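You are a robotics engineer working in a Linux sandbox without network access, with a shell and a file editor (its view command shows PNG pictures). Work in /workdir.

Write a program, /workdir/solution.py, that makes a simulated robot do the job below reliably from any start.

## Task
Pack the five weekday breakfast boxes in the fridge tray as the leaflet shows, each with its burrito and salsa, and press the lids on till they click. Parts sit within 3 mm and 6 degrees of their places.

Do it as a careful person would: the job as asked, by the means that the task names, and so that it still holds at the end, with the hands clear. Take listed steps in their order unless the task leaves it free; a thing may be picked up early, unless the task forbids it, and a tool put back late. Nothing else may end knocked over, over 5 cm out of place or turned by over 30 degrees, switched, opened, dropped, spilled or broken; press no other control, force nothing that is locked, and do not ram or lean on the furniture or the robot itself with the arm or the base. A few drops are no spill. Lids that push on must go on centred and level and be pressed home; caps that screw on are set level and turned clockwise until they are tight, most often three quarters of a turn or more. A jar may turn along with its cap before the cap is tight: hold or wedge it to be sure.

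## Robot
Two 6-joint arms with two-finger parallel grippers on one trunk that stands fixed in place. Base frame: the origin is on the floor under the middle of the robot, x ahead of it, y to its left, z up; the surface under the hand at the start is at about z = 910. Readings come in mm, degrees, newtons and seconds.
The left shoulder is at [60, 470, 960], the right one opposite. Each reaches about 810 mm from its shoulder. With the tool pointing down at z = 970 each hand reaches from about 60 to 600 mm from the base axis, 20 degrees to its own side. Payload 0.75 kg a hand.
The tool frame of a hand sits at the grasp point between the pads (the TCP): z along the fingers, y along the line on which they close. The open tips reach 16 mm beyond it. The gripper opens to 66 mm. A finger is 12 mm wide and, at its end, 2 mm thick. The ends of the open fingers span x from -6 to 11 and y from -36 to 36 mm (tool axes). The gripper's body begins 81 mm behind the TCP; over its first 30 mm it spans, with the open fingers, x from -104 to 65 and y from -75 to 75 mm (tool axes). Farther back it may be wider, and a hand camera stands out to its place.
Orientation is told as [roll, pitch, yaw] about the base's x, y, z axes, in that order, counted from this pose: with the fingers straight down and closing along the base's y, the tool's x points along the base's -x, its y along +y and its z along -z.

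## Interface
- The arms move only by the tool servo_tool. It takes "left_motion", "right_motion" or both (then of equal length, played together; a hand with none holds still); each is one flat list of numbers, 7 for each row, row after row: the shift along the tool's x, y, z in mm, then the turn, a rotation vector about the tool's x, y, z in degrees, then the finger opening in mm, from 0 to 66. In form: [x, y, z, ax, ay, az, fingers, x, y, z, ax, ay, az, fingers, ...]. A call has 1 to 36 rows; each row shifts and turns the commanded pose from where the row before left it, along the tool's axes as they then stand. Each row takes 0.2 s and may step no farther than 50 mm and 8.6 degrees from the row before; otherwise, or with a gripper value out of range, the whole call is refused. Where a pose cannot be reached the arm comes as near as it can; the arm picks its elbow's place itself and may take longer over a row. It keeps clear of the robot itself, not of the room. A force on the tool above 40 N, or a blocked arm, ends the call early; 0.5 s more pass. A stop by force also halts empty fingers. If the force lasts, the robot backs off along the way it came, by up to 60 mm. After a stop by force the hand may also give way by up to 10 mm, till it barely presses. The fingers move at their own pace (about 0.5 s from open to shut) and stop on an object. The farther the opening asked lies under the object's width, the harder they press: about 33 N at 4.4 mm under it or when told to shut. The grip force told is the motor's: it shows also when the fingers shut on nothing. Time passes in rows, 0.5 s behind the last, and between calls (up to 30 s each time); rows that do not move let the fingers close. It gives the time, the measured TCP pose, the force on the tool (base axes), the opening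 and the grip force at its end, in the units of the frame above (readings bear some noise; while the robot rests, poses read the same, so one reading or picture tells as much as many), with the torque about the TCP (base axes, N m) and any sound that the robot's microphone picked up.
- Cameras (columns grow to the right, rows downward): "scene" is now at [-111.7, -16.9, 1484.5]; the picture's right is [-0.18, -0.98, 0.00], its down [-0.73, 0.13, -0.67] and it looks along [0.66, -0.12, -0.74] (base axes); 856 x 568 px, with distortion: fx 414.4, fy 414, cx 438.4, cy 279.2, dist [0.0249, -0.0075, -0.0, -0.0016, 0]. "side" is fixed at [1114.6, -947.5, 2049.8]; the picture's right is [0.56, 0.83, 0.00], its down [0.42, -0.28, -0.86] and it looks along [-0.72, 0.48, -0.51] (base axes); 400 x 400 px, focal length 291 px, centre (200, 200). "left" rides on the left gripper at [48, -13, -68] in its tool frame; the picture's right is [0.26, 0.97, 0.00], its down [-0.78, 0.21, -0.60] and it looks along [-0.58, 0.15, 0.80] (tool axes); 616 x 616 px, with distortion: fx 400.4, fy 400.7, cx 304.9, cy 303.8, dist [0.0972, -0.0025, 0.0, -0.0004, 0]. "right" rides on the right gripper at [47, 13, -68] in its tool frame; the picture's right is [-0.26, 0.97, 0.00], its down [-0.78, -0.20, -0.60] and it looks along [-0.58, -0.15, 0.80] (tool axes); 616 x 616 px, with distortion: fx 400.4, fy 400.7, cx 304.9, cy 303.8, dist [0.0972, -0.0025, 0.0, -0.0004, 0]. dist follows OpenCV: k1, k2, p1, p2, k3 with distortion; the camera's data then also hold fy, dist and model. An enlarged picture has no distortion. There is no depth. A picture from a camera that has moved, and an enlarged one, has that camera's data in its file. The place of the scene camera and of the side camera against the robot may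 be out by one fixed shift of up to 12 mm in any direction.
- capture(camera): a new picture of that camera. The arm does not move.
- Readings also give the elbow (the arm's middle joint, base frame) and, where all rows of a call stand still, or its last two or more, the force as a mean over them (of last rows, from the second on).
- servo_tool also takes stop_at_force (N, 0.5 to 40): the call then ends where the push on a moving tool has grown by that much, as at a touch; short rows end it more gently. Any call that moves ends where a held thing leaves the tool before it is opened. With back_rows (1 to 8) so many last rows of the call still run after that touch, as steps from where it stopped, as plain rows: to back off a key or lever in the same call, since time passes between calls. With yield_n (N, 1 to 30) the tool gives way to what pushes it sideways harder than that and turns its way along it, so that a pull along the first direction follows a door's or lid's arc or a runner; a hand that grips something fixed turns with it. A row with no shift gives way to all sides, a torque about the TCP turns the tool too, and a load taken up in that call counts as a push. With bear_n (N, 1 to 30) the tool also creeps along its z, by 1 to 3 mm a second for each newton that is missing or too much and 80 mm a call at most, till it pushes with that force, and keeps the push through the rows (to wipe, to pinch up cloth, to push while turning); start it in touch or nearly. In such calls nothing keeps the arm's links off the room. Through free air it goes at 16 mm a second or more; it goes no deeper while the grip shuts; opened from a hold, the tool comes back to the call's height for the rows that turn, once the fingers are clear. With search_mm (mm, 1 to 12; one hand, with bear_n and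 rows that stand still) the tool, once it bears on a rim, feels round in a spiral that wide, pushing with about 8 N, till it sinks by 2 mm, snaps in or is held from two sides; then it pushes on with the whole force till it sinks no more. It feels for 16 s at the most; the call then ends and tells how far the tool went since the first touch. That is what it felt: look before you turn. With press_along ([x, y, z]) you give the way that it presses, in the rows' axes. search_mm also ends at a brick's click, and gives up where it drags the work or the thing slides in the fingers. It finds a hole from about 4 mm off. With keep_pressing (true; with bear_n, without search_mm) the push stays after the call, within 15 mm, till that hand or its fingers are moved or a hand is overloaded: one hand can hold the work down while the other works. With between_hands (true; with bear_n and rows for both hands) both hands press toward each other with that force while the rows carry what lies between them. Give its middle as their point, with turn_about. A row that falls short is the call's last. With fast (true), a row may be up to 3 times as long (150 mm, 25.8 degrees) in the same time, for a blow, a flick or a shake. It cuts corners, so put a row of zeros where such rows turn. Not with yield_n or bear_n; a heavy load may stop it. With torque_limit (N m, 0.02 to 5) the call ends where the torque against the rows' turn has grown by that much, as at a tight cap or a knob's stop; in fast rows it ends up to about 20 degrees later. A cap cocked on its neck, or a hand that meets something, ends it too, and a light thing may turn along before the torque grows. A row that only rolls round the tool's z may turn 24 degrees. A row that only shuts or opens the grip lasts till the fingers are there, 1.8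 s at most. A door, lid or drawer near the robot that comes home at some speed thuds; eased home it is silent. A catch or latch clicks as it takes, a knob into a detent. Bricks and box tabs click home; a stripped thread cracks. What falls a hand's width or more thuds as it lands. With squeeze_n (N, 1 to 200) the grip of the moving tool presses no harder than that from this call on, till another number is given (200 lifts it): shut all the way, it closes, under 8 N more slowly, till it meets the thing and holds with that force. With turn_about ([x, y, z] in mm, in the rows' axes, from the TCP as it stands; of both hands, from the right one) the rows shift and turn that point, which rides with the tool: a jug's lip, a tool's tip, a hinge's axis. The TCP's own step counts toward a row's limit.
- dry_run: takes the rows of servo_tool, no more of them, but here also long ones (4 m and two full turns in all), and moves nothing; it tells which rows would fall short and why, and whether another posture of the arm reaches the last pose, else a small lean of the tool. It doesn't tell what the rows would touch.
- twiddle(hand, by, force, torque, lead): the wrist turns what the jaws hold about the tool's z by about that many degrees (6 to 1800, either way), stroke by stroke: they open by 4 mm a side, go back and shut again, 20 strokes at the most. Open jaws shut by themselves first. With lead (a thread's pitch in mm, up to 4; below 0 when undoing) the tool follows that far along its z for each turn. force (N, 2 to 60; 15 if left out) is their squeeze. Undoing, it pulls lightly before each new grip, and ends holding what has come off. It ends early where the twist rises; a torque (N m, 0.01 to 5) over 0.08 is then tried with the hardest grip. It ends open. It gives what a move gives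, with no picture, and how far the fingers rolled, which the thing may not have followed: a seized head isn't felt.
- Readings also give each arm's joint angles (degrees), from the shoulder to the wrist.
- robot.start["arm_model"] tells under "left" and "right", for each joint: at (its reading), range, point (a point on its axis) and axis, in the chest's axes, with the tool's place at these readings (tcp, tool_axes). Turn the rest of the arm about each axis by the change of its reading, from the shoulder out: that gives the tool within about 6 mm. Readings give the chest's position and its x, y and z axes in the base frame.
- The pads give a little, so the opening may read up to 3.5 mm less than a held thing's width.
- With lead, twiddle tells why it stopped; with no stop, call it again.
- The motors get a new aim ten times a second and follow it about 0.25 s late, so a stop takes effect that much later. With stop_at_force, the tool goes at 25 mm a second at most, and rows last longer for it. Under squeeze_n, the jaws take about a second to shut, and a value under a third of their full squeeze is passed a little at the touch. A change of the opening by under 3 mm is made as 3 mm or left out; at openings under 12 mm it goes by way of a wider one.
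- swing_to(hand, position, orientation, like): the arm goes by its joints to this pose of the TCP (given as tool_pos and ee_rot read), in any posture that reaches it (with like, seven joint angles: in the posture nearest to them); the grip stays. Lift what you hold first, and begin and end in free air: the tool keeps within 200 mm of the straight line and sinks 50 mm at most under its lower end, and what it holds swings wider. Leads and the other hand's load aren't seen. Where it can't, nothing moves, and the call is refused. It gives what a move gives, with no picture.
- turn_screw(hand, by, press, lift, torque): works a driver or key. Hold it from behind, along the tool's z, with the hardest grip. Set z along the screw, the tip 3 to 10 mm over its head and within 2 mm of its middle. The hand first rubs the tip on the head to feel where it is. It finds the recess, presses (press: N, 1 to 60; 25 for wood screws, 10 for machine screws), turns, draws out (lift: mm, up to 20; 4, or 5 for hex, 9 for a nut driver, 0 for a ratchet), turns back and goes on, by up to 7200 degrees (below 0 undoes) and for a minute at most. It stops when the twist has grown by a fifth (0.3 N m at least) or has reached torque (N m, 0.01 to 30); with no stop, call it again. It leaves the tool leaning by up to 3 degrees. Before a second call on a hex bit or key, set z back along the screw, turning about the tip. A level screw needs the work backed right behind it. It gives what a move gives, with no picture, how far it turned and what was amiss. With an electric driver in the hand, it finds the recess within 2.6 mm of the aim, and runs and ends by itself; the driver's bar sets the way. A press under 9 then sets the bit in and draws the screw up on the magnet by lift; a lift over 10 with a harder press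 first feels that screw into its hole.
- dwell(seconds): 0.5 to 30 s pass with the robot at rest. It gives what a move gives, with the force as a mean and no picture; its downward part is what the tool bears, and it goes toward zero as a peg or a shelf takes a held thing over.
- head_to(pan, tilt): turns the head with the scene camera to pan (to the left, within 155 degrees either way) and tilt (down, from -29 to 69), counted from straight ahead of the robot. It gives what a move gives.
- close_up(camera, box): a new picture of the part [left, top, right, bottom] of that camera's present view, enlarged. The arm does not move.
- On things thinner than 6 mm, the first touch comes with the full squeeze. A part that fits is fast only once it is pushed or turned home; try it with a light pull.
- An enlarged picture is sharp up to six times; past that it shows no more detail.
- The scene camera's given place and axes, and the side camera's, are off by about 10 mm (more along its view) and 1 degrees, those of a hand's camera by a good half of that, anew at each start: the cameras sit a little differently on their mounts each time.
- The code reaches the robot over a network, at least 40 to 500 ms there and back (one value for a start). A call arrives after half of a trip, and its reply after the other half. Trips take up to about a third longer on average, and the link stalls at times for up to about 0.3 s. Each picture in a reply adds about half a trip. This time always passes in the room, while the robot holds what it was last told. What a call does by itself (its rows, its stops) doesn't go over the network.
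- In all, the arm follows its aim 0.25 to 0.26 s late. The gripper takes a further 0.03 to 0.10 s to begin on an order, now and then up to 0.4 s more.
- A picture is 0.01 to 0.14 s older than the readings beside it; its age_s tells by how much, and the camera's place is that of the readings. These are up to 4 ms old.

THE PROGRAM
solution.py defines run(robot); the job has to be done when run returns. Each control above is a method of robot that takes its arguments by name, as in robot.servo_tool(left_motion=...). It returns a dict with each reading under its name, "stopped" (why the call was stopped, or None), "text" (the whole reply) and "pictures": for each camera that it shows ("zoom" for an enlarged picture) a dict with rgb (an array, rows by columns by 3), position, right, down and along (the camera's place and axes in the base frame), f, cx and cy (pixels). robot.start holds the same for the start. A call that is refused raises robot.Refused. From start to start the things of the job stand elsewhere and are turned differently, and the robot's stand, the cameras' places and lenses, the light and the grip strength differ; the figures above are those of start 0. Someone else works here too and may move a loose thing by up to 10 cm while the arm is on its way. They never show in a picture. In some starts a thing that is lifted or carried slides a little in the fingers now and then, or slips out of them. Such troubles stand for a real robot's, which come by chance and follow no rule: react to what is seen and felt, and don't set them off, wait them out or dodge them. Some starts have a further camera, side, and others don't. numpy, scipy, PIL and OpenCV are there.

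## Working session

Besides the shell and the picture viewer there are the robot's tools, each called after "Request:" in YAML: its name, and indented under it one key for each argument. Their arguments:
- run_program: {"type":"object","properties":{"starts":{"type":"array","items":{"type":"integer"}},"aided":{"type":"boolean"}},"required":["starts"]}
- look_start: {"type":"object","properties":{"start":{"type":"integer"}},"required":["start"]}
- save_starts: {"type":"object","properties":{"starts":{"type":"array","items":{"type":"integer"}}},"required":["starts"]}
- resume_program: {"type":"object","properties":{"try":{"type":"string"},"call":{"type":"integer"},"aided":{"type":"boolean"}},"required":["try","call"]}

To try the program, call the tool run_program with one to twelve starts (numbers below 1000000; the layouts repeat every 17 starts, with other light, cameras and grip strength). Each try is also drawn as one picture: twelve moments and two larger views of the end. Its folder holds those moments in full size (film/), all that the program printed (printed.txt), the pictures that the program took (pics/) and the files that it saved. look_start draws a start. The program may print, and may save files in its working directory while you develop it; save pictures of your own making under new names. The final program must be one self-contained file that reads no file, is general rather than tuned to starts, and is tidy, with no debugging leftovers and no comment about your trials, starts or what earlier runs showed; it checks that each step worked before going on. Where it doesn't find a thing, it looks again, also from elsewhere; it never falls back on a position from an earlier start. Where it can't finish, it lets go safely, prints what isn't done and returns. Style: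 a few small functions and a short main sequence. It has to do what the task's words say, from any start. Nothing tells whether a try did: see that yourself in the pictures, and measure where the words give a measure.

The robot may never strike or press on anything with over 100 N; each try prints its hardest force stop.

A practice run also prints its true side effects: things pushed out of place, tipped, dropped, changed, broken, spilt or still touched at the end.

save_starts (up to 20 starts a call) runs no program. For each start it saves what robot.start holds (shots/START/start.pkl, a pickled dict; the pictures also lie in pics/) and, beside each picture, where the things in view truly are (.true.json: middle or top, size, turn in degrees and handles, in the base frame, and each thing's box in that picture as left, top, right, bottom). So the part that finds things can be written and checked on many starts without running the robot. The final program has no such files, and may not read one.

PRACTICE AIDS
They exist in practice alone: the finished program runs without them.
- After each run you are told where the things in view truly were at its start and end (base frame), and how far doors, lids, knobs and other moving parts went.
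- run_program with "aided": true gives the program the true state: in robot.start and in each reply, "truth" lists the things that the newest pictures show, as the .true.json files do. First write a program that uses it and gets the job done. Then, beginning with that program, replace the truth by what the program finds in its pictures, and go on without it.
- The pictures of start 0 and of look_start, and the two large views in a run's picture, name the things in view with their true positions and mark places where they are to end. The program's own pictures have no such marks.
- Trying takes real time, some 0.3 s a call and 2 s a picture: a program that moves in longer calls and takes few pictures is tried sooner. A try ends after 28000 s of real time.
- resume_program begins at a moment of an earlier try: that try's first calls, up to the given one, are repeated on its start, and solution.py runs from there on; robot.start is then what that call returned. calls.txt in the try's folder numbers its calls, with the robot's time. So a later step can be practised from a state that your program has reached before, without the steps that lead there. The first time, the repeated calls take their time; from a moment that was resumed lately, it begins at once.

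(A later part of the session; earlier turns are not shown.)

Request:
run_program:
  starts: [52,54,59,61,62,65,66,55,67,56,58,57]
  aided: true

```text
start 52: the program ran to its end; ended at 1901 s after 764 calls; force stops 0; side effects: none; picture: runs/033_start52/film.png
truly, at the start (base frame, mm): fridge tray middle [547.0, 26.0, 918.0], turned -90.0 degrees; breakfast box middle [448.0, 406.0, 926.0], turned -179.0 degrees; red-taped burrito middle [355.0, 247.0, 931.0], turned -87.0 degrees; salsa cup middle [342.0, -119.0, 930.0], turned -96.0 degrees; breakfast box middle [705.0, 444.0, 926.0], turned 14.0 degrees; green-taped burrito middle [368.0, -56.0, 931.0], turned -90.0 degrees; salsa cup middle [403.0, -131.0, 930.0], turned -95.0 degrees; breakfast box middle [774.0, 304.0, 926.0], turned -88.0 degrees; red-taped burrito middle [353.0, 113.0, 931.0], turned -86.0 degrees; salsa cup middle [391.0, -229.0, 930.0], turned -98.0 degrees; breakfast box middle [350.0, 386.0, 926.0], turned -13.0 degrees; green-taped burrito middle [370.0, 180.0, 931.0], turned -85.0 degrees; salsa cup middle [324.0, -219.0, 930.0], turned -65.0 degrees; breakfast box middle [586.0, 380.0, 926.0], turned -19.0 degrees; red-taped burrito middle [342.0, 30.0, 931.0], turned -86.0 degrees; salsa cup middle [461.0, -228.0, 930.0], turned -165.0 degrees
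truly, at the end (base frame, mm): fridge tray middle [547.0, 26.0, 918.0], turned -90.0 degrees; breakfast box middle [556.0, 198.0, 932.0], turned -90.0 degrees; red-taped burrito middle [581.0, 197.0, 941.0], turned -90.0 degrees; salsa cup middle [499.0, 112.0, 940.0], turned -20.0 degrees; breakfast box middle [556.0, 111.0, 932.0], turned -90.0 degrees; green-taped burrito middle [580.0, -58.0, 941.0], turned -90.0 degrees; salsa cup middle [498.0, -145.0, 940.0], turned -122.0 degrees; breakfast box middle [553.0, 28.0, 932.0], turned -90.0 degrees; red-taped burrito middle [578.0, 27.0, 941.0], turned -90.0 degrees; salsa cup middle [498.0, -59.0, 940.0], turned -50.0 degrees; breakfast box middle [555.0, -59.0, 932.0], turned -90.0 degrees; green-taped burrito middle [582.0, 112.0, 941.0], turned -89.0 degrees; salsa cup middle [497.0, 28.0, 940.0], turned -133.0 degrees; breakfast box middle [555.0, -146.0, 932.0], turned -90.0 degrees; red-taped burrito middle [580.0, -146.0, 941.0], turned -90.0 degrees; salsa cup middle [499.0, 197.0, 940.0], turned -33.0 degrees
Trying again: the red cup has moved
Trying again: a lid did not click
All five boxes are packed and their lids have clicked.

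start 54: the program ran to its end; ended at 1637 s after 723 calls; force stops 0; side effects: none; picture: runs/033_start54/film.png
truly, at the start (base frame, mm): fridge tray middle [546.0, -74.0, 918.0], turned -90.0 degrees; breakfast box middle [430.0, 291.0, 926.0], turned 178.0 degrees; red-taped burrito middle [354.0, 147.0, 931.0], turned -78.0 degrees; salsa cup middle [328.0, -203.0, 930.0], turned -169.0 degrees; breakfast box middle [632.0, 294.0, 926.0], turned 176.0 degrees; green-taped burrito middle [366.0, -133.0, 931.0], turned -83.0 degrees; salsa cup middle [400.0, -199.0, 930.0], turned -85.0 degrees; breakfast box middle [767.0, 273.0, 926.0], turned -55.0 degrees; red-taped burrito middle [367.0, -1.0, 931.0], turned -82.0 degrees; salsa cup middle [335.0, -290.0, 930.0], turned -112.0 degrees; breakfast box middle [341.0, 380.0, 926.0], turned 173.0 degrees; green-taped burrito middle [350.0, 72.0, 931.0], turned -88.0 degrees; salsa cup middle [308.0, -366.0, 930.0], turned 26.0 degrees; breakfast box middle [534.0, 302.0, 926.0], turned 169.0 degrees; red-taped burrito middle [362.0, -68.0, 931.0], turned -88.0 degrees; salsa cup middle [432.0, -341.0, 930.0], turned -94.0 degrees
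truly, at the end (base frame, mm): fridge tray middle [546.0, -74.0, 918.0], turned -90.0 degrees; breakfast box middle [556.0, 98.0, 932.0], turned -90.0 degrees; red-taped burrito middle [581.0, 99.0, 941.0], turned -90.0 degrees; salsa cup middle [499.0, 12.0, 940.0], turned -113.0 degrees; breakfast box middle [556.0, 12.0, 932.0], turned -90.0 degrees; green-taped burrito middle [580.0, -159.0, 941.0], turned -90.0 degrees; salsa cup middle [498.0, -245.0, 940.0], turned -128.0 degrees; breakfast box middle [557.0, -73.0, 932.0], turned -90.0 degrees; red-taped burrito middle [581.0, -72.0, 941.0], turned -89.0 degrees; salsa cup middle [497.0, -159.0, 940.0], turned -73.0 degrees; breakfast box middle [555.0, -159.0, 932.0], turned -90.0 degrees; green-taped burrito middle [582.0, 12.0, 941.0], turned -90.0 degrees; salsa cup middle [499.0, -74.0, 940.0], turned 117.0 degrees; breakfast box middle [555.0, -245.0, 932.0], turned -90.0 degrees; red-taped burrito middle [581.0, -245.0, 941.0], turned -91.0 degrees; salsa cup middle [498.0, 98.0, 940.0], turned -3.0 degrees
Trying again: the red burrito has moved
All five boxes are packed and their lids have clicked.

start 59: the program ran to its end; ended at 565 s after 214 calls; force stops 0; side effects: week box3 is still touched; picture: runs/033_start59/film.png
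truly, at the start (base frame, mm): fridge tray middle [551.0, 37.0, 918.0], turned -90.0 degrees; breakfast box middle [435.0, 405.0, 926.0], turned -178.0 degrees; red-taped burrito middle [374.0, 252.0, 931.0], turned -85.0 degrees; salsa cup middle [303.0, -113.0, 930.0], turned 179.0 degrees; breakfast box middle [622.0, 407.0, 926.0], turned 6.0 degrees; green-taped burrito middle [378.0, -32.0, 931.0], turned -94.0 degrees; salsa cup middle [385.0, -101.0, 930.0], turned -95.0 degrees; breakfast box middle [790.0, 382.0, 926.0], turned 29.0 degrees; red-taped burrito middle [356.0, 99.0, 931.0], turned -95.0 degrees; salsa cup middle [399.0, -172.0, 930.0], turned -106.0 degrees; breakfast box middle [345.0, 404.0, 926.0], turned 178.0 degrees; green-taped burrito middle [358.0, 174.0, 931.0], turned -75.0 degrees; salsa cup middle [313.0, -206.0, 930.0], turned -99.0 degrees; breakfast box middle [536.0, 424.0, 926.0], turned 179.0 degrees; red-taped burrito middle [362.0, 33.0, 931.0], turned -88.0 degrees; salsa cup middle [442.0, -243.0, 930.0], turned -65.0 degrees
truly, at the end (base frame, mm): fridge tray middle [551.0, 37.0, 918.0], turned -90.0 degrees; breakfast box middle [435.0, 405.0, 926.0], turned -178.0 degrees; red-taped burrito middle [374.0, 252.0, 931.0], turned -85.0 degrees; salsa cup middle [303.0, -113.0, 930.0], turned 179.0 degrees; breakfast box middle [622.0, 407.0, 926.0], turned 6.0 degrees; green-taped burrito middle [378.0, -32.0, 931.0], turned -94.0 degrees; salsa cup middle [385.0, -101.0, 930.0], turned -95.0 degrees; breakfast box middle [790.0, 382.0, 926.0], turned 29.0 degrees; red-taped burrito middle [356.0, 99.0, 931.0], turned -95.0 degrees; salsa cup middle [399.0, -172.0, 930.0], turned -106.0 degrees; breakfast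 box middle [393.0, 739.0, 997.0], turned 178.0 degrees; green-taped burrito middle [358.0, 174.0, 931.0], turned -75.0 degrees; salsa cup middle [313.0, -206.0, 930.0], turned -99.0 degrees; breakfast box middle [560.0, -135.0, 932.0], turned -90.0 degrees; red-taped burrito middle [362.0, 33.0, 931.0], turned -88.0 degrees; salsa cup middle [442.0, -243.0, 930.0], turned -65.0 degrees
lear way
Trying again: the left arm has no clear way
Trying again: the left arm has no clear way
Trying again: the left arm has no clear way
Trying again: the left arm has no clear way
Trying again: the left arm has no clear way
Trying again: the left arm has no clear way
Trying again: the left arm has no clear way
Trying again: the left arm has no clear way
Trying again: the left arm has no clear way
Trying again: the left arm has no clear way
Trying again: the left arm has no clear way
Trying again: the left arm has no clear way
Trying again: the left arm has no clear way
Trying again: the left arm has no clear way
Trying again: the left arm has no clear way
Trying again: the left arm has no clear way
Trying again: the left arm has no clear way
Trying again: the left arm has no clear way
Trying again: the left arm has no clear way
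Trying again: the left arm has no clear way
Trying again: the left arm has no clear way
Trying again: the left arm has no clear way
Trying again: the left arm has no clear way
Trying again: the left arm has no clear way
Trying again: the left arm has no clear way
Trying again: the left arm has no clear way
Trying again: the left arm has no clear way
Trying again: the left arm has no clear way
Trying again: the left arm has no clear way
Trying again: the left arm has no clear way
Trying again: the left arm has no clear way
Trying again: the left arm has no clear way
Trying again: the left arm has no clear way
Trying again: the left arm has no clear way
Trying again: the left arm has no clear way
Trying again: the left arm has no clear way
Trying again: the left arm has no clear way
Trying again: the left arm has no clear way
Trying again: the left arm has no clear way
Trying again: the left arm has no clear way
Trying again: the left arm has no clear way
Trying again: the left arm has no clear way
Trying again: the left arm has no clear way
Trying again: the left arm has no clear way
Trying again: the left arm has no clear way
Trying again: the left arm has no clear way
Trying again: the left arm has no clear way
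Trying again: the left arm has no clear way
Trying again: the left arm has no clear way
Trying again: the left arm has no clear way
Trying again: the left arm has no clear way
Trying again: the left arm has no clear way
Trying again: the left arm has no clear way
Trying again: the left arm has no clear way
Trying again: the left arm has no clear way
Not done: MON box, TUE box, WED box, THU box, MON burrito, TUE burrito

start 61: the program ran to its end; ended at 2332 s after 871 calls; force stops 0; side effects: none; picture: runs/033_start61/film.png
truly, at the start (base frame, mm): fridge tray middle [546.0, -74.0, 918.0], turned -90.0 degrees; breakfast box middle [436.0, 308.0, 926.0], turned -179.0 degrees; red-taped burrito middle [345.0, 143.0, 931.0], turned -86.0 degrees; salsa cup middle [322.0, -234.0, 930.0], turned 8.0 degrees; breakfast box middle [612.0, 305.0, 926.0], turned 176.0 degrees; green-taped burrito middle [348.0, -137.0, 931.0], turned -88.0 degrees; salsa cup middle [404.0, -226.0, 930.0], turned -93.0 degrees; breakfast box middle [714.0, 256.0, 926.0], turned 8.0 degrees; red-taped burrito middle [343.0, 3.0, 931.0], turned -101.0 degrees; salsa cup middle [325.0, -310.0, 930.0], turned 100.0 degrees; breakfast box middle [350.0, 327.0, 926.0], turned 175.0 degrees; green-taped burrito middle [374.0, 81.0, 931.0], turned -89.0 degrees; salsa cup middle [616.0, -558.0, 930.0], turned -119.0 degrees; breakfast box middle [524.0, 313.0, 926.0], turned -176.0 degrees; red-taped burrito middle [349.0, -67.0, 931.0], turned -86.0 degrees; salsa cup middle [402.0, -345.0, 930.0], turned -58.0 degrees
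truly, at the end (base frame, mm): fridge tray middle [547.0, -74.0, 918.0], turned -90.0 degrees; breakfast box middle [555.0, 97.0, 932.0], turned -90.0 degrees; red-taped burrito middle [580.0, 97.0, 941.0], turned -89.0 degrees; salsa cup middle [499.0, 13.0, 940.0], turned 85.0 degrees; breakfast box middle [555.0, 14.0, 932.0], turned -90.0 degrees; green-taped burrito middle [582.0, -161.0, 941.0], turned -90.0 degrees; salsa cup middle [497.0, -248.0, 940.0], turned -139.0 degrees; breakfast box middle [555.0, -73.0, 932.0], turned -90.0 degrees; red-taped burrito middle [581.0, -73.0, 941.0], turned -91.0 degrees; salsa cup middle [499.0, -159.0, 940.0], turned -90.0 degrees; breakfast box middle [555.0, -160.0, 932.0], turned -90.0 degrees; green-taped burrito middle [582.0, 13.0, 941.0], turned 90.0 degrees; salsa cup middle [499.0, -74.0, 940.0], turned -108.0 degrees; breakfast box middle [553.0, -244.0, 932.0], turned -90.0 degrees; red-taped burrito middle [579.0, -243.0, 941.0], turned -91.0 degrees; salsa cup middle [498.0, 97.0, 940.0], turned 40.0 degrees
Trying again: the green box has moved
Trying again: stopped in row 6 (right hand): the held thing left the t
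Trying again: the clear lid does not go down
Trying again: the clear lid does not go down
All five boxes are packed and their lids have clicked.

start 62: the program ran to its end; ended at 1450 s after 613 calls; force stops 0; side effects: none; picture: runs/033_start62/film.png
truly, at the start (base frame, mm): fridge tray middle [546.0, -74.0, 918.0], turned -90.0 degrees; breakfast box middle [423.0, 358.0, 926.0], turned -9.0 degrees; red-taped burrito middle [356.0, 160.0, 931.0], turned -85.0 degrees; salsa cup middle [323.0, -199.0, 930.0], turned -72.0 degrees; breakfast box middle [603.0, 274.0, 926.0], turned 176.0 degrees; green-taped burrito middle [374.0, -132.0, 931.0], turned -89.0 degrees; salsa cup middle [402.0, -215.0, 930.0], turned -83.0 degrees; breakfast box middle [755.0, 344.0, 926.0], turned -55.0 degrees; red-taped burrito middle [374.0, 7.0, 931.0], turned -88.0 degrees; salsa cup middle [317.0, -266.0, 930.0], turned -99.0 degrees; breakfast box middle [315.0, 307.0, 926.0], turned 5.0 degrees; green-taped burrito middle [340.0, 79.0, 931.0], turned -90.0 degrees; salsa cup middle [319.0, -342.0, 930.0], turned -64.0 degrees; breakfast box middle [518.0, 291.0, 926.0], turned -178.0 degrees; red-taped burrito middle [364.0, -59.0, 931.0], turned -92.0 degrees; salsa cup middle [422.0, -351.0, 930.0], turned 148.0 degrees
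truly, at the end (base frame, mm): fridge tray middle [546.0, -74.0, 918.0], turned -90.0 degrees; breakfast box middle [555.0, 99.0, 932.0], turned -90.0 degrees; red-taped burrito middle [580.0, 98.0, 941.0], turned -90.0 degrees; salsa cup middle [499.0, 13.0, 940.0], turned -17.0 degrees; breakfast box middle [556.0, 14.0, 932.0], turned -90.0 degrees; green-taped burrito middle [580.0, -161.0, 941.0], turned -90.0 degrees; salsa cup middle [498.0, -245.0, 940.0], turned -123.0 degrees; breakfast box middle [556.0, -73.0, 932.0], turned -90.0 degrees; red-taped burrito middle [581.0, -74.0, 941.0], turned -90.0 degrees; salsa cup middle [499.0, -159.0, 940.0], turned 131.0 degrees; breakfast box middle [555.0, -160.0, 932.0], turned -90.0 degrees; green-taped burrito middle [580.0, 13.0, 941.0], turned -90.0 degrees; salsa cup middle [499.0, -74.0, 940.0], turned 19.0 degrees; breakfast box middle [555.0, -245.0, 932.0], turned -90.0 degrees; red-taped burrito middle [580.0, -245.0, 941.0], turned -90.0 degrees; salsa cup middle [498.0, 98.0, 940.0], turned -106.0 degrees
All five boxes are packed and their lids have clicked.

start 65: the program ran to its end; ended at 2149 s after 835 calls; force stops 1, the hardest at 42 N; side effects: none; picture: runs/033_start65/film.png
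truly, at the start (base frame, mm): fridge tray middle [546.0, -74.0, 918.0], turned -90.0 degrees; breakfast box middle [429.0, 318.0, 926.0], turned -175.0 degrees; red-taped burrito middle [350.0, 167.0, 931.0], turned -87.0 degrees; salsa cup middle [303.0, -211.0, 930.0], turned -82.0 degrees; breakfast box middle [614.0, 278.0, 926.0], turned 177.0 degrees; green-taped burrito middle [357.0, -140.0, 931.0], turned -88.0 degrees; salsa cup middle [397.0, -216.0, 930.0], turned -98.0 degrees; breakfast box middle [762.0, 265.0, 926.0], turned -70.0 degrees; red-taped burrito middle [365.0, -3.0, 931.0], turned -95.0 degrees; salsa cup middle [333.0, -272.0, 930.0], turned -89.0 degrees; breakfast box middle [345.0, 325.0, 926.0], turned 179.0 degrees; green-taped burrito middle [358.0, 85.0, 931.0], turned -68.0 degrees; salsa cup middle [350.0, -339.0, 930.0], turned -85.0 degrees; breakfast box middle [522.0, 273.0, 926.0], turned 180.0 degrees; red-taped burrito middle [366.0, -81.0, 931.0], turned -88.0 degrees; salsa cup middle [451.0, -340.0, 930.0], turned 71.0 degrees
truly, at the end (base frame, mm): fridge tray middle [547.0, -74.0, 918.0], turned -90.0 degrees; breakfast box middle [557.0, 98.0, 932.0], turned -90.0 degrees; red-taped burrito middle [350.0, 167.0, 931.0], turned -87.0 degrees; salsa cup middle [498.0, 12.0, 940.0], turned -28.0 degrees; breakfast box middle [555.0, 13.0, 932.0], turned -90.0 degrees; green-taped burrito middle [581.0, -160.0, 941.0], turned -90.0 degrees; salsa cup middle [498.0, -245.0, 940.0], turned -79.0 degrees; breakfast box middle [690.0, 282.0, 938.0], turned -53.0 degrees; red-taped burrito middle [582.0, 97.0, 941.0], turned -89.0 degrees; salsa cup middle [498.0, -159.0, 940.0], turned 124.0 degrees; breakfast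 box middle [555.0, -160.0, 932.0], turned -90.0 degrees; green-taped burrito middle [579.0, 12.0, 941.0], turned -90.0 degrees; salsa cup middle [350.0, -339.0, 930.0], turned -85.0 degrees; breakfast box middle [555.0, -245.0, 932.0], turned -90.0 degrees; red-taped burrito middle [581.0, -246.0, 941.0], turned -90.0 degrees; salsa cup middle [500.0, 98.0, 940.0], turned 129.0 degrees
Trying again: the yellow box has moved
Trying again: the fingers missed the yellow box
Trying again: the fingers did not get down at the yellow box
Trying again: stopped in row 4 (left hand): the force on the tool pass
Trying again: the yellow box has moved
Not done: WED box, WED burrito, WED cup, WED lid

start 66: the program ran to its end; ended at 1672 s after 784 calls; force stops 0; side effects: none; picture: runs/033_start66/film.png
truly, at the start (base frame, mm): fridge tray middle [556.0, -82.0, 918.0], turned -90.0 degrees; breakfast box middle [427.0, 293.0, 926.0], turned 174.0 degrees; red-taped burrito middle [364.0, 152.0, 931.0], turned -85.0 degrees; salsa cup middle [316.0, -209.0, 930.0], turned -99.0 degrees; breakfast box middle [675.0, 255.0, 926.0], turned 161.0 degrees; green-taped burrito middle [368.0, -145.0, 931.0], turned -87.0 degrees; salsa cup middle [409.0, -214.0, 930.0], turned -101.0 degrees; breakfast box middle [812.0, 255.0, 926.0], turned -167.0 degrees; red-taped burrito middle [376.0, 3.0, 931.0], turned -82.0 degrees; salsa cup middle [407.0, -277.0, 930.0], turned -2.0 degrees; breakfast box middle [333.0, 303.0, 926.0], turned -176.0 degrees; green-taped burrito middle [380.0, 85.0, 931.0], turned -93.0 degrees; salsa cup middle [328.0, -326.0, 930.0], turned 57.0 degrees; breakfast box middle [531.0, 279.0, 926.0], turned -179.0 degrees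; red-taped burrito middle [374.0, -71.0, 931.0], turned -84.0 degrees; salsa cup middle [414.0, -336.0, 930.0], turned -91.0 degrees
truly, at the end (base frame, mm): fridge tray middle [556.0, -82.0, 918.0], turned -90.0 degrees; breakfast box middle [564.0, 89.0, 932.0], turned -89.0 degrees; red-taped burrito middle [590.0, 90.0, 941.0], turned -90.0 degrees; salsa cup middle [508.0, 5.0, 940.0], turned -47.0 degrees; breakfast box middle [565.0, 6.0, 932.0], turned -90.0 degrees; green-taped burrito middle [591.0, -167.0, 941.0], turned -89.0 degrees; salsa cup middle [510.0, -253.0, 940.0], turned -98.0 degrees; breakfast box middle [565.0, -81.0, 932.0], turned -90.0 degrees; red-taped burrito middle [591.0, -80.0, 941.0], turned -90.0 degrees; salsa cup middle [508.0, -168.0, 940.0], turned 8.0 degrees; breakfast box middle [565.0, -168.0, 932.0], turned -90.0 degrees; green-taped burrito middle [591.0, 5.0, 941.0], turned -89.0 degrees; salsa cup middle [509.0, -82.0, 940.0], turned 138.0 degrees; breakfast box middle [566.0, -254.0, 932.0], turned -90.0 degrees; red-taped burrito middle [591.0, -254.0, 941.0], turned -89.0 degrees; salsa cup middle [507.0, 89.0, 940.0], turned -2.0 degrees
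All five boxes are packed and their lids have clicked.

start 55: the program ran to its end; ended at 2121 s after 871 calls; force stops 3, the hardest at 46 N; side effects: week burrito0 on the floor; week burrito3 on the floor; week burrito0 broken; week box1 is still touched; picture: runs/033_start55/film.png
truly, at the start (base frame, mm): fridge tray middle [546.0, -74.0, 918.0], turned -90.0 degrees; breakfast box middle [423.0, 277.0, 926.0], turned 176.0 degrees; red-taped burrito middle [352.0, 153.0, 931.0], turned -88.0 degrees; salsa cup middle [321.0, -211.0, 930.0], turned -90.0 degrees; breakfast box middle [641.0, 298.0, 926.0], turned 176.0 degrees; green-taped burrito middle [339.0, -153.0, 931.0], turned -90.0 degrees; salsa cup middle [402.0, -214.0, 930.0], turned -90.0 degrees; breakfast box middle [783.0, 203.0, 926.0], turned 82.0 degrees; red-taped burrito middle [349.0, -6.0, 931.0], turned -87.0 degrees; salsa cup middle [401.0, -279.0, 930.0], turned -157.0 degrees; breakfast box middle [329.0, 309.0, 926.0], turned 174.0 degrees; green-taped burrito middle [349.0, 64.0, 931.0], turned -98.0 degrees; salsa cup middle [323.0, -319.0, 930.0], turned -121.0 degrees; breakfast box middle [524.0, 285.0, 926.0], turned -5.0 degrees; red-taped burrito middle [372.0, -75.0, 931.0], turned -90.0 degrees; salsa cup middle [403.0, -354.0, 930.0], turned -78.0 degrees
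truly, at the end (base frame, mm): fridge tray middle [547.0, -74.0, 918.0], turned -90.0 degrees; breakfast box middle [556.0, 97.0, 932.0], turned -90.0 degrees; salsa cup middle [319.0, -219.0, 930.0], turned -91.0 degrees; breakfast box middle [195.0, -129.0, 886.0], turned -93.0 degrees; green-taped burrito middle [341.0, -182.0, 931.0], turned -105.0 degrees; salsa cup middle [405.0, -219.0, 930.0], turned -85.0 degrees; breakfast box middle [555.0, -73.0, 932.0], turned -90.0 degrees; red-taped burrito middle [350.0, -99.0, 931.0], turned -48.0 degrees; salsa cup middle [401.0, -279.0, 930.0], turned -157.0 degrees; breakfast box middle [555.0, -159.0, 932.0], turned -90.0 degrees; salsa cup middle [323.0, -319.0, 930.0], turned -121.0 degrees; breakfast box middle [554.0, -245.0, 932.0], turned -90.0 degrees; red-taped burrito middle [391.0, -121.0, 931.0], turned -51.0 degrees; salsa cup middle [403.0, -354.0, 930.0], turned -78.0 degrees; box lid middle [330.0, -501.0, 924.0], turned 6.0 degrees; box lid middle [441.0, -521.0, 924.0], turned -2.0 degrees
Trying again: the orange box does not go down
Trying again: stopped in row 5 (left hand): the force on the tool pass
Trying again: stopped in row 3 (left hand): the force on the tool pass
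Trying again: stopped in row 3 (left hand): the force on the tool pass
Not done: TUE box, MON burrito, TUE burrito, WED burrito, THU burrito,

start 67: the program ran to its end; ended at 1678 s after 726 calls; force stops 0; side effects: none; picture: runs/033_start67/film.png
truly, at the start (base frame, mm): fridge tray middle [546.0, -74.0, 918.0], turned -90.0 degrees; breakfast box middle [416.0, 307.0, 926.0], turned -179.0 degrees; red-taped burrito middle [367.0, 157.0, 931.0], turned -81.0 degrees; salsa cup middle [310.0, -211.0, 930.0], turned 26.0 degrees; breakfast box middle [608.0, 312.0, 926.0], turned 177.0 degrees; green-taped burrito middle [362.0, -141.0, 931.0], turned -91.0 degrees; salsa cup middle [387.0, -223.0, 930.0], turned -109.0 degrees; breakfast box middle [743.0, 245.0, 926.0], turned -121.0 degrees; red-taped burrito middle [345.0, 2.0, 931.0], turned -80.0 degrees; salsa cup middle [462.0, -335.0, 930.0], turned -169.0 degrees; breakfast box middle [320.0, 402.0, 926.0], turned 165.0 degrees; green-taped burrito middle [347.0, 85.0, 931.0], turned -90.0 degrees; salsa cup middle [304.0, -283.0, 930.0], turned -105.0 degrees; breakfast box middle [523.0, 322.0, 926.0], turned 176.0 degrees; red-taped burrito middle [372.0, -78.0, 931.0], turned -85.0 degrees; salsa cup middle [377.0, -337.0, 930.0], turned 24.0 degrees
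truly, at the end (base frame, mm): fridge tray middle [547.0, -73.0, 918.0], turned -90.0 degrees; breakfast box middle [556.0, 98.0, 932.0], turned -90.0 degrees; red-taped burrito middle [581.0, 98.0, 941.0], turned -90.0 degrees; salsa cup middle [498.0, 12.0, 940.0], turned 79.0 degrees; breakfast box middle [556.0, 13.0, 932.0], turned -90.0 degrees; green-taped burrito middle [580.0, -161.0, 941.0], turned -90.0 degrees; salsa cup middle [497.0, -245.0, 940.0], turned 111.0 degrees; breakfast box middle [557.0, -72.0, 932.0], turned -90.0 degrees; red-taped burrito middle [582.0, -73.0, 941.0], turned -91.0 degrees; salsa cup middle [498.0, -160.0, 940.0], turned 161.0 degrees; breakfast box middle [555.0, -161.0, 932.0], turned -90.0 degrees; green-taped burrito middle [581.0, 13.0, 941.0], turned -90.0 degrees; salsa cup middle [501.0, -72.0, 940.0], turned 156.0 degrees; breakfast box middle [554.0, -245.0, 932.0], turned -90.0 degrees; red-taped burrito middle [579.0, -246.0, 941.0], turned -89.0 degrees; salsa cup middle [498.0, 97.0, 940.0], turned 119.0 degrees
Trying again: the yellow box does not go down
All five boxes are packed and their lids have clicked.

start 56: the program ran to its end; ended at 1763 s after 770 calls; force stops 0; side effects: none; picture: runs/033_start56/film.png
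truly, at the start (base frame, mm): fridge tray middle [544.0, -58.0, 918.0], turned -90.0 degrees; breakfast box middle [437.0, 292.0, 926.0], turned -180.0 degrees; red-taped burrito middle [364.0, 160.0, 931.0], turned -92.0 degrees; salsa cup middle [303.0, -263.0, 930.0], turned -173.0 degrees; breakfast box middle [606.0, 291.0, 926.0], turned 179.0 degrees; green-taped burrito middle [338.0, -146.0, 931.0], turned -93.0 degrees; salsa cup middle [402.0, -214.0, 930.0], turned -90.0 degrees; breakfast box middle [773.0, 273.0, 926.0], turned 134.0 degrees; red-taped burrito middle [367.0, 6.0, 931.0], turned -87.0 degrees; salsa cup middle [381.0, -281.0, 930.0], turned -83.0 degrees; breakfast box middle [346.0, 304.0, 926.0], turned -171.0 degrees; green-taped burrito middle [360.0, 91.0, 931.0], turned -93.0 degrees; salsa cup middle [331.0, -359.0, 930.0], turned -146.0 degrees; breakfast box middle [513.0, 313.0, 926.0], turned -179.0 degrees; red-taped burrito middle [352.0, -68.0, 931.0], turned -72.0 degrees; salsa cup middle [451.0, -342.0, 930.0], turned -127.0 degrees
truly, at the end (base frame, mm): fridge tray middle [544.0, -58.0, 918.0], turned -90.0 degrees; breakfast box middle [553.0, 113.0, 932.0], turned -90.0 degrees; red-taped burrito middle [577.0, 114.0, 941.0], turned -90.0 degrees; salsa cup middle [495.0, 28.0, 940.0], turned 93.0 degrees; breakfast box middle [552.0, 29.0, 932.0], turned -89.0 degrees; green-taped burrito middle [577.0, -142.0, 941.0], turned -90.0 degrees; salsa cup middle [497.0, -229.0, 940.0], turned -81.0 degrees; breakfast box middle [553.0, -58.0, 932.0], turned -90.0 degrees; red-taped burrito middle [578.0, -58.0, 941.0], turned -90.0 degrees; salsa cup middle [496.0, -142.0, 940.0], turned 101.0 degrees; breakfast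 box middle [551.0, -142.0, 932.0], turned -90.0 degrees; green-taped burrito middle [578.0, 29.0, 941.0], turned -90.0 degrees; salsa cup middle [497.0, -58.0, 940.0], turned -55.0 degrees; breakfast box middle [554.0, -230.0, 932.0], turned -90.0 degrees; red-taped burrito middle [579.0, -229.0, 941.0], turned -90.0 degrees; salsa cup middle [496.0, 113.0, 940.0], turned -44.0 degrees
Trying again: stopped in row 14 (left hand): the held thing left the t
Trying again: the blue box has moved
Trying again: stopped in row 8 (right hand): the held thing left the t
Trying again: the clear lid does not go down
All five boxes are packed and their lids have clicked.

start 58: the program ran to its end; ended at 1648 s after 664 calls; force stops 0; side effects: none; picture: runs/033_start58/film.png
truly, at the start (base frame, mm): fridge tray middle [550.0, -88.0, 918.0], turned -91.0 degrees; breakfast box middle [420.0, 339.0, 926.0], turned 178.0 degrees; red-taped burrito middle [360.0, 148.0, 931.0], turned -98.0 degrees; salsa cup middle [311.0, -267.0, 930.0], turned 107.0 degrees; breakfast box middle [627.0, 337.0, 926.0], turned -176.0 degrees; green-taped burrito middle [353.0, -141.0, 931.0], turned -81.0 degrees; salsa cup middle [402.0, -214.0, 930.0], turned -90.0 degrees; breakfast box middle [773.0, 282.0, 926.0], turned -129.0 degrees; red-taped burrito middle [372.0, 12.0, 931.0], turned -86.0 degrees; salsa cup middle [387.0, -277.0, 930.0], turned -65.0 degrees; breakfast box middle [329.0, 329.0, 926.0], turned 178.0 degrees; green-taped burrito middle [362.0, 79.0, 931.0], turned -89.0 degrees; salsa cup middle [332.0, -355.0, 930.0], turned -99.0 degrees; breakfast box middle [520.0, 240.0, 926.0], turned 16.0 degrees; red-taped burrito middle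 [358.0, -58.0, 931.0], turned -92.0 degrees; salsa cup middle [420.0, -352.0, 930.0], turned -178.0 degrees
truly, at the end (base frame, mm): fridge tray middle [550.0, -88.0, 918.0], turned -91.0 degrees; breakfast box middle [562.0, 83.0, 932.0], turned -91.0 degrees; red-taped burrito middle [586.0, 83.0, 941.0], turned -90.0 degrees; salsa cup middle [504.0, 0.0, 940.0], turned 175.0 degrees; breakfast box middle [560.0, -1.0, 932.0], turned -90.0 degrees; green-taped burrito middle [583.0, -175.0, 941.0], turned -90.0 degrees; salsa cup middle [500.0, -259.0, 940.0], turned -74.0 degrees; breakfast box middle [558.0, -87.0, 932.0], turned -91.0 degrees; red-taped burrito middle [584.0, -88.0, 941.0], turned -90.0 degrees; salsa cup middle [502.0, -174.0, 940.0], turned -78.0 degrees; breakfast box middle [558.0, -175.0, 932.0], turned -91.0 degrees; green-taped burrito middle [586.0, -2.0, 941.0], turned -91.0 degrees; salsa cup middle [502.0, -87.0, 940.0], turned -169.0 degrees; breakfast box middle [557.0, -259.0, 932.0], turned -91.0 degrees; red-taped burrito middle [583.0, -260.0, 941.0], turned -91.0 degrees; salsa cup middle [505.0, 85.0, 940.0], turned -76.0 degrees
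All five boxes are packed and their lids have clicked.

start 57: the program ran to its end; ended at 1860 s after 687 calls; force stops 0; side effects: none; picture: runs/033_start57/film.png
truly, at the start (base frame, mm): fridge tray middle [546.0, -88.0, 918.0], turned -91.0 degrees; breakfast box middle [429.0, 313.0, 926.0], turned -179.0 degrees; red-taped burrito middle [337.0, 153.0, 931.0], turned -92.0 degrees; salsa cup middle [314.0, -215.0, 930.0], turned 179.0 degrees; breakfast box middle [725.0, 406.0, 926.0], turned 7.0 degrees; green-taped burrito middle [368.0, -144.0, 931.0], turned -89.0 degrees; salsa cup middle [376.0, -212.0, 930.0], turned -87.0 degrees; breakfast box middle [757.0, 251.0, 926.0], turned 79.0 degrees; red-taped burrito middle [342.0, 12.0, 931.0], turned -100.0 degrees; salsa cup middle [367.0, -277.0, 930.0], turned -90.0 degrees; breakfast box middle [345.0, 308.0, 926.0], turned -176.0 degrees; green-taped burrito middle [358.0, 92.0, 931.0], turned -90.0 degrees; salsa cup middle [322.0, -351.0, 930.0], turned -94.0 degrees; breakfast box middle [571.0, 293.0, 926.0], turned 149.0 degrees; red-taped burrito middle [366.0, -81.0, 931.0], turned -86.0 degrees; salsa cup middle [443.0, -348.0, 930.0], turned -93.0 degrees
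truly, at the end (base frame, mm): fridge tray middle [546.0, -88.0, 918.0], turned -91.0 degrees; breakfast box middle [555.0, 84.0, 932.0], turned -91.0 degrees; red-taped burrito middle [581.0, 84.0, 941.0], turned -91.0 degrees; salsa cup middle [500.0, 85.0, 940.0], turned -161.0 degrees; breakfast box middle [556.0, -2.0, 932.0], turned -91.0 degrees; green-taped burrito middle [579.0, -174.0, 941.0], turned -91.0 degrees; salsa cup middle [499.0, -1.0, 940.0], turned 175.0 degrees; breakfast box middle [555.0, -89.0, 932.0], turned -91.0 degrees; red-taped burrito middle [581.0, -88.0, 941.0], turned -90.0 degrees; salsa cup middle [497.0, -173.0, 940.0], turned 160.0 degrees; breakfast box middle [554.0, -174.0, 932.0], turned -90.0 degrees; green-taped burrito middle [581.0, -2.0, 941.0], turned 90.0 degrees; salsa cup middle [497.0, -88.0, 940.0], turned -5.0 degrees; breakfast box middle [554.0, -259.0, 932.0], turned -90.0 degrees; red-taped burrito middle [579.0, -260.0, 941.0], turned -90.0 degrees; salsa cup middle [497.0, -259.0, 940.0], turned 157.0 degrees
All five boxes are packed and their lids have clicked.
```

```bash
cd /workdir; python3 exp/score.py 033; grep -n -m1 -B22 "no clear way" runs/033_start59/log.txt | cut -c1-200
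```

```text
033_start52 t=1901 worst 3.0 []
    !!box(-2.3,2.0)  bur(-2.8,1.0)/1.1  cup(-1.8,2.0)/0.5  lid -
033_start54 t=1637 worst 2.9 []
033_start55 t=2121 worst 1.6 [('salsa cup', [319.0, -219.0, 930.0]), ('breakfast box', [195.0, -129.0, 886.0]), ('green-taped burrito', [341.0, -182.0, 931.0]), ('salsa cup', [405.0, -219.0, 930.0]), ('red-taped burrito', [350.0, -99.0, 931.0]), ('salsa cup', [401.0, -279.0, 930.0]), ('salsa cup', [323.0, -319.0, 930.0]), ('red-taped burrito', [391.0, -121.0, 931.0]), ('salsa cup', [403.0, -354.0, 930.0]), ('box lid', [330.0, -501.0, 924.0]), ('box lid', [441.0, -521.0, 924.0])]
    box(0.7,-1.0)  bur -  cup -  lid -
    box -  bur -  cup -  lid -
    box(-0.3,1.0)  bur -  cup -  lid -
    box(-0.3,1.0)  bur -  cup -  lid -
    box(-1.3,1.0)  bur -  cup -  lid -
033_start56 t=1762 worst 2.4 []
033_start57 t=1859 worst 2.9 []
033_start58 t=1648 worst 2.3 []
033_start59 t=565 worst 0.7 [('breakfast box', [435.0, 405.0, 926.0]), ('red-taped burrito', [374.0, 252.0, 931.0]), ('salsa cup', [303.0, -113.0, 930.0]), ('breakfast box', [622.0, 407.0, 926.0]), ('green-taped burrito', [378.0, -32.0, 931.0]), ('salsa cup', [385.0, -101.0, 930.0]), ('breakfast box', [790.0, 382.0, 926.0]), ('red-taped burrito', [356.0, 99.0, 931.0]), ('salsa cup', [399.0, -172.0, 930.0]), ('breakfast box', [393.0, 739.0, 997.0]), ('green-taped burrito', [358.0, 174.0, 931.0]), ('salsa cup', [313.0, -206.0, 930.0]), ('red-taped burrito', [362.0, 33.0, 931.0]), ('salsa cup', [442.0, -243.0, 930.0])]
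    box -  bur -  cup -  lid -
    box -  bur -  cup -  lid -
    box -  bur -  cup -  lid -
    box -  bur -  cup -  lid -
    box(0.7,0.0)  bur -  cup -  lid -
033_start61 t=2331 worst 4.0 []
    !!box(-2.3,2.0)  !!bur(-1.8,3.0)/1.1  !!cup(-1.8,-2.0)/4.0  lid -
033_start62 t=1450 worst 2.6 []
033_start65 t=2148 worst 1.8 [('red-taped burrito', [350.0, 167.0, 931.0]), ('breakfast box', [690.0, 282.0, 938.0]), ('salsa cup', [350.0, -339.0, 930.0])]
    box -  bur -  cup -  lid -
033_start66 t=1672 worst 2.4 []
033_start67 t=1678 worst 2.4 []
63-   ACCEPT blue box 4 [0.5 0.1 0.  0.1] [0.5 0.1 0.  0.1]
64-ADVANCE 95
65-PICK 97 green box (355,403,910,-92) Lp-81/46
66-  look 100 l t=258 gbox:1.00/43
67-   settle 100 1.4 n 0 d=462
68-   settle 102 0.6 n 1 d=462
69-   stroke 103 0 0.4 n 1 [ 0.1 -0.5  0.   0.2 -0.5  0.1] F [2.3, -0.1, 0.2]
70-   fingers 104 0 -> 2.1 31.7 1.4s
71-  look 106 l t=272 
72-   load 106 1.00/25 held [ 0.6 -0.1  0.2  0.2 -0.1 -0.2] op 1.8
73-PLACE 106 green box [565.8 -52.  916.3] 0
74-  look 108 l t=275 
75-   load 108 1.00/25 held [ 0.  -0.   0.   0.2 -0.1  0. ] op 1.8
76-   settle 115 568.4 n 7 d=576
77-TROUBLE in place the green box does not get over its place
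78-PRINT 115 Trying again: the green box does not get over its place
79-RECOVER 115 
80-   ! 119 servo_tool stopped in row 5 (left hand): the arm was blocked (hand on something outside); the commanded pose is now the measured one ['stops so far: 1', 'stopped in row 5 (left hand): the 
81-TROUBLE in recover stopped in row 5 (left hand): the arm was blocked (hand on something outside); the commanded pose is now the measured one
82-PRINT 119 Trying again: stopped in row 5 (left hand): the arm was blocked (hand on something outside); the commanded pose is now the measured one
83-RECOVER 119 
84-   ! 120 dwell None ['stops so far: 1']
85:TROUBLE in recover the left arm has no clear way
```

```bash
cd /workdir; grep -v -E "^   (settle|fingers)" runs/033_start55/log.txt | awk '/PICK.*orange box/{on=1} on{print; n++} n>75{exit}' | cut -c1-220
```

```text
PICK 196 orange box (642,291,910,-95) Lp-56/35
  look 198 l t=517 obox:1.00/51
   stroke 200 0 0.2 n 1 [-0.6  0.6  0.  -0.5  0.8  0.1] F [-7.0, 0.0, -1.8]
   ~ 201 box[640, 297, 926][-1, -1, 0]
  look 203 l t=526 
   load 203 1.00/30 held [ 1.4 -1.6  0.  -0.7 -0.  -0.6] op 1.9
PLACE 203 orange box [553.8   6.9 915.9] 0
  look 206 l t=542 ybox:1.00/36
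   load 206 1.00/29 held [-0.2 -0.1 -0.3 -0.1  0.2 -0. ] op 1.9
   stroke 210 12 6.0 n 1 [-1.3  1.6 -0.1 -1.3  0.9  0.1] F [-2.0, 2.7, -0.9]
  look 211 l t=553 
   load 211 1.00/29 held [-0. -0. -0. -0.  0. -0.] op 1.9
   stroke 220 12 -2.0 n 2 [-4.5  2.  -1.2 -4.5  3.2  1.2] F [6.2, -9.3, -1.1]
   ~ 229 box[547, 21, 941][-4, 7, -1]
   stroke 229 12 -3.2 n 2 [-8.7  9.6 -1.7 -8.7  8.6  1.7] F [5.8, -9.1, 0.8]
   stroke 239 12 1.4 n 3 [-10.6  13.4  -1.8 -10.6  10.6   1.8] F [2.7, -2.9, 0.0]
   ~ 249 tra[547, -73, 918][0, 1, 0]
   stroke 249 12 3.6 n 3 [-10.6  23.4  -3.2 -10.4  17.9   3.2] F [-2.5, 4.0, -0.1]
TROUBLE in place the orange box does not go down
PRINT 249 Trying again: the orange box does not go down
RECOVER 249 
   ! 257 servo_tool stopped in row 5 (left hand): the force on the tool passed its limit at 41 N (the readings are from after the stop); the commanded pose is now the measured one ['stops so far: 1, the hardest at 41 N',
TROUBLE in recover stopped in row 5 (left hand): the force on the tool passed its limit at 41 N (the readings are from after the stop); the commanded pose is now the measured one
PRINT 257 Trying again: stopped in row 5 (left hand): the force on the tool passed its limit at 41 N (the readings are from after the stop); the commanded pose is now the measured one
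RECOVER 257 
   ! 258 dwell None ['stops so far: 1, the hardest at 41 N']
   ! 259 servo_tool None ['stops so far: 1, the hardest at 41 N']
   ! 260 swing_to None ['stops so far: 1, the hardest at 41 N']
   ! 261 servo_tool None ['stops so far: 1, the hardest at 41 N']
   ! 262 servo_tool None ['stops so far: 1, the hardest at 41 N']
   ! 263 servo_tool None ['stops so far: 1, the hardest at 41 N']
   ! 264 servo_tool None ['stops so far: 1, the hardest at 41 N']
   ! 265 servo_tool None ['stops so far: 1, the hardest at 41 N']
   ! 266 servo_tool None ['stops so far: 1, the hardest at 41 N']
   ! 267 servo_tool None ['stops so far: 1, the hardest at 41 N']
   ~ 268 bur[352, 147, 931][0, -6, 0]
   ! 268 servo_tool None ['stops so far: 1, the hardest at 41 N']
   ~ 269 bur[352, 142, 931][0, -5, 0]
   ! 269 servo_tool stopped in row 3 (left hand): the force on the tool passed its limit at 46 N (the readings are from after the stop); the commanded pose is now the measured one ['stops so far: 2, the hardest at 46 N',
TROUBLE in recover stopped in row 3 (left hand): the force on the tool passed its limit at 46 N (the readings are from after the stop); the commanded pose is now the measured one
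PRINT 269 Trying again: stopped in row 3 (left hand): the force on the tool passed its limit at 46 N (the readings are from after the stop); the commanded pose is now the measured one
RECOVER 269 
   ! 270 dwell None ['stops so far: 2, the hardest at 46 N']
   ! 271 servo_tool None ['stops so far: 2, the hardest at 46 N']
   ! 272 swing_to None ['stops so far: 2, the hardest at 46 N']
   ! 273 servo_tool None ['stops so far: 2, the hardest at 46 N']
   ! 274 servo_tool None ['stops so far: 2, the hardest at 46 N']
   ! 275 servo_tool None ['stops so far: 2, the hardest at 46 N']
   ! 276 servo_tool None ['stops so far: 2, the hardest at 46 N']
   ! 277 servo_tool None ['stops so far: 2, the hardest at 46 N']
   ! 278 servo_tool None ['stops so far: 2, the hardest at 46 N']
   ! 279 servo_tool stopped in row 3 (left hand): the force on the tool passed its limit at 44 N (the readings are from after the stop); the commanded pose is now the measured one ['stops so far: 3, the hardest at 46 N',
TROUBLE in recover stopped in row 3 (left hand): the force on the tool passed its limit at 44 N (the readings are from after the stop); the commanded pose is now the measured one
PRINT 279 Trying again: stopped in row 3 (left hand): the force on the tool passed its limit at 44 N (the readings are from after the stop); the commanded pose is now the measured one
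RECOVER 279 
   ! 280 dwell None ['stops so far: 3, the hardest at 46 N']
   ! 281 servo_tool None ['stops so far: 3, the hardest at 46 N']
   ! 282 swing_to None ['stops so far: 3, the hardest at 46 N']
   ! 283 servo_tool None ['stops so far: 3, the hardest at 46 N']
   ! 284 servo_tool None ['stops so far: 3, the hardest at 46 N']
   ! 285 servo_tool None ['stops so far: 3, the hardest at 46 N']
   ! 286 servo_tool None ['stops so far: 3, the hardest at 46 N']
   ~ 287 bur[351, 139, 928][0, -3, 0]
   ! 287 servo_tool None ['stops so far: 3, the hardest at 46 N']
   ! 288 servo_tool None ['stops so far: 3, the hardest at 46 N']
   ~ 289 tra[546, -74, 918][-1, -1, 0]
   ! 289 servo_tool None ['stops so far: 3, the hardest at 46 N']
   ~ 290 box[404, 204, 932][1, 0, 0]
   ! 290 servo_tool None ['stops so far: 3, the hardest at 46 N']
   ~ 291 tra[547, -74, 918][1, 0, 0] bur[349, 136, 928][-2, -3, 0]
   ! 291 servo_tool None ['stops so far: 3, the hardest at 46 N']
   ~ 292 cup[319, -218, 930][-2, -7, 0] cup[405, -219, 930][3, -5, 0]
   ! 292 servo_tool None ['heard: thud, thud, thud', 'stops so far: 3, the hardest at 46 N']
   ~ 293 cup[319, -219, 930][0, -1, 0] bur[341, -182, 931][0, -1, 0] bur[350, -99, 931][1, -2, 0] bur[391, -121, 931][3, 0, 0]
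   ! 293 servo_tool None ['stops so far: 3, the hardest at 46 N']
   ! 294 servo_tool None ['stops so far: 3, the hardest at 46 N']
```

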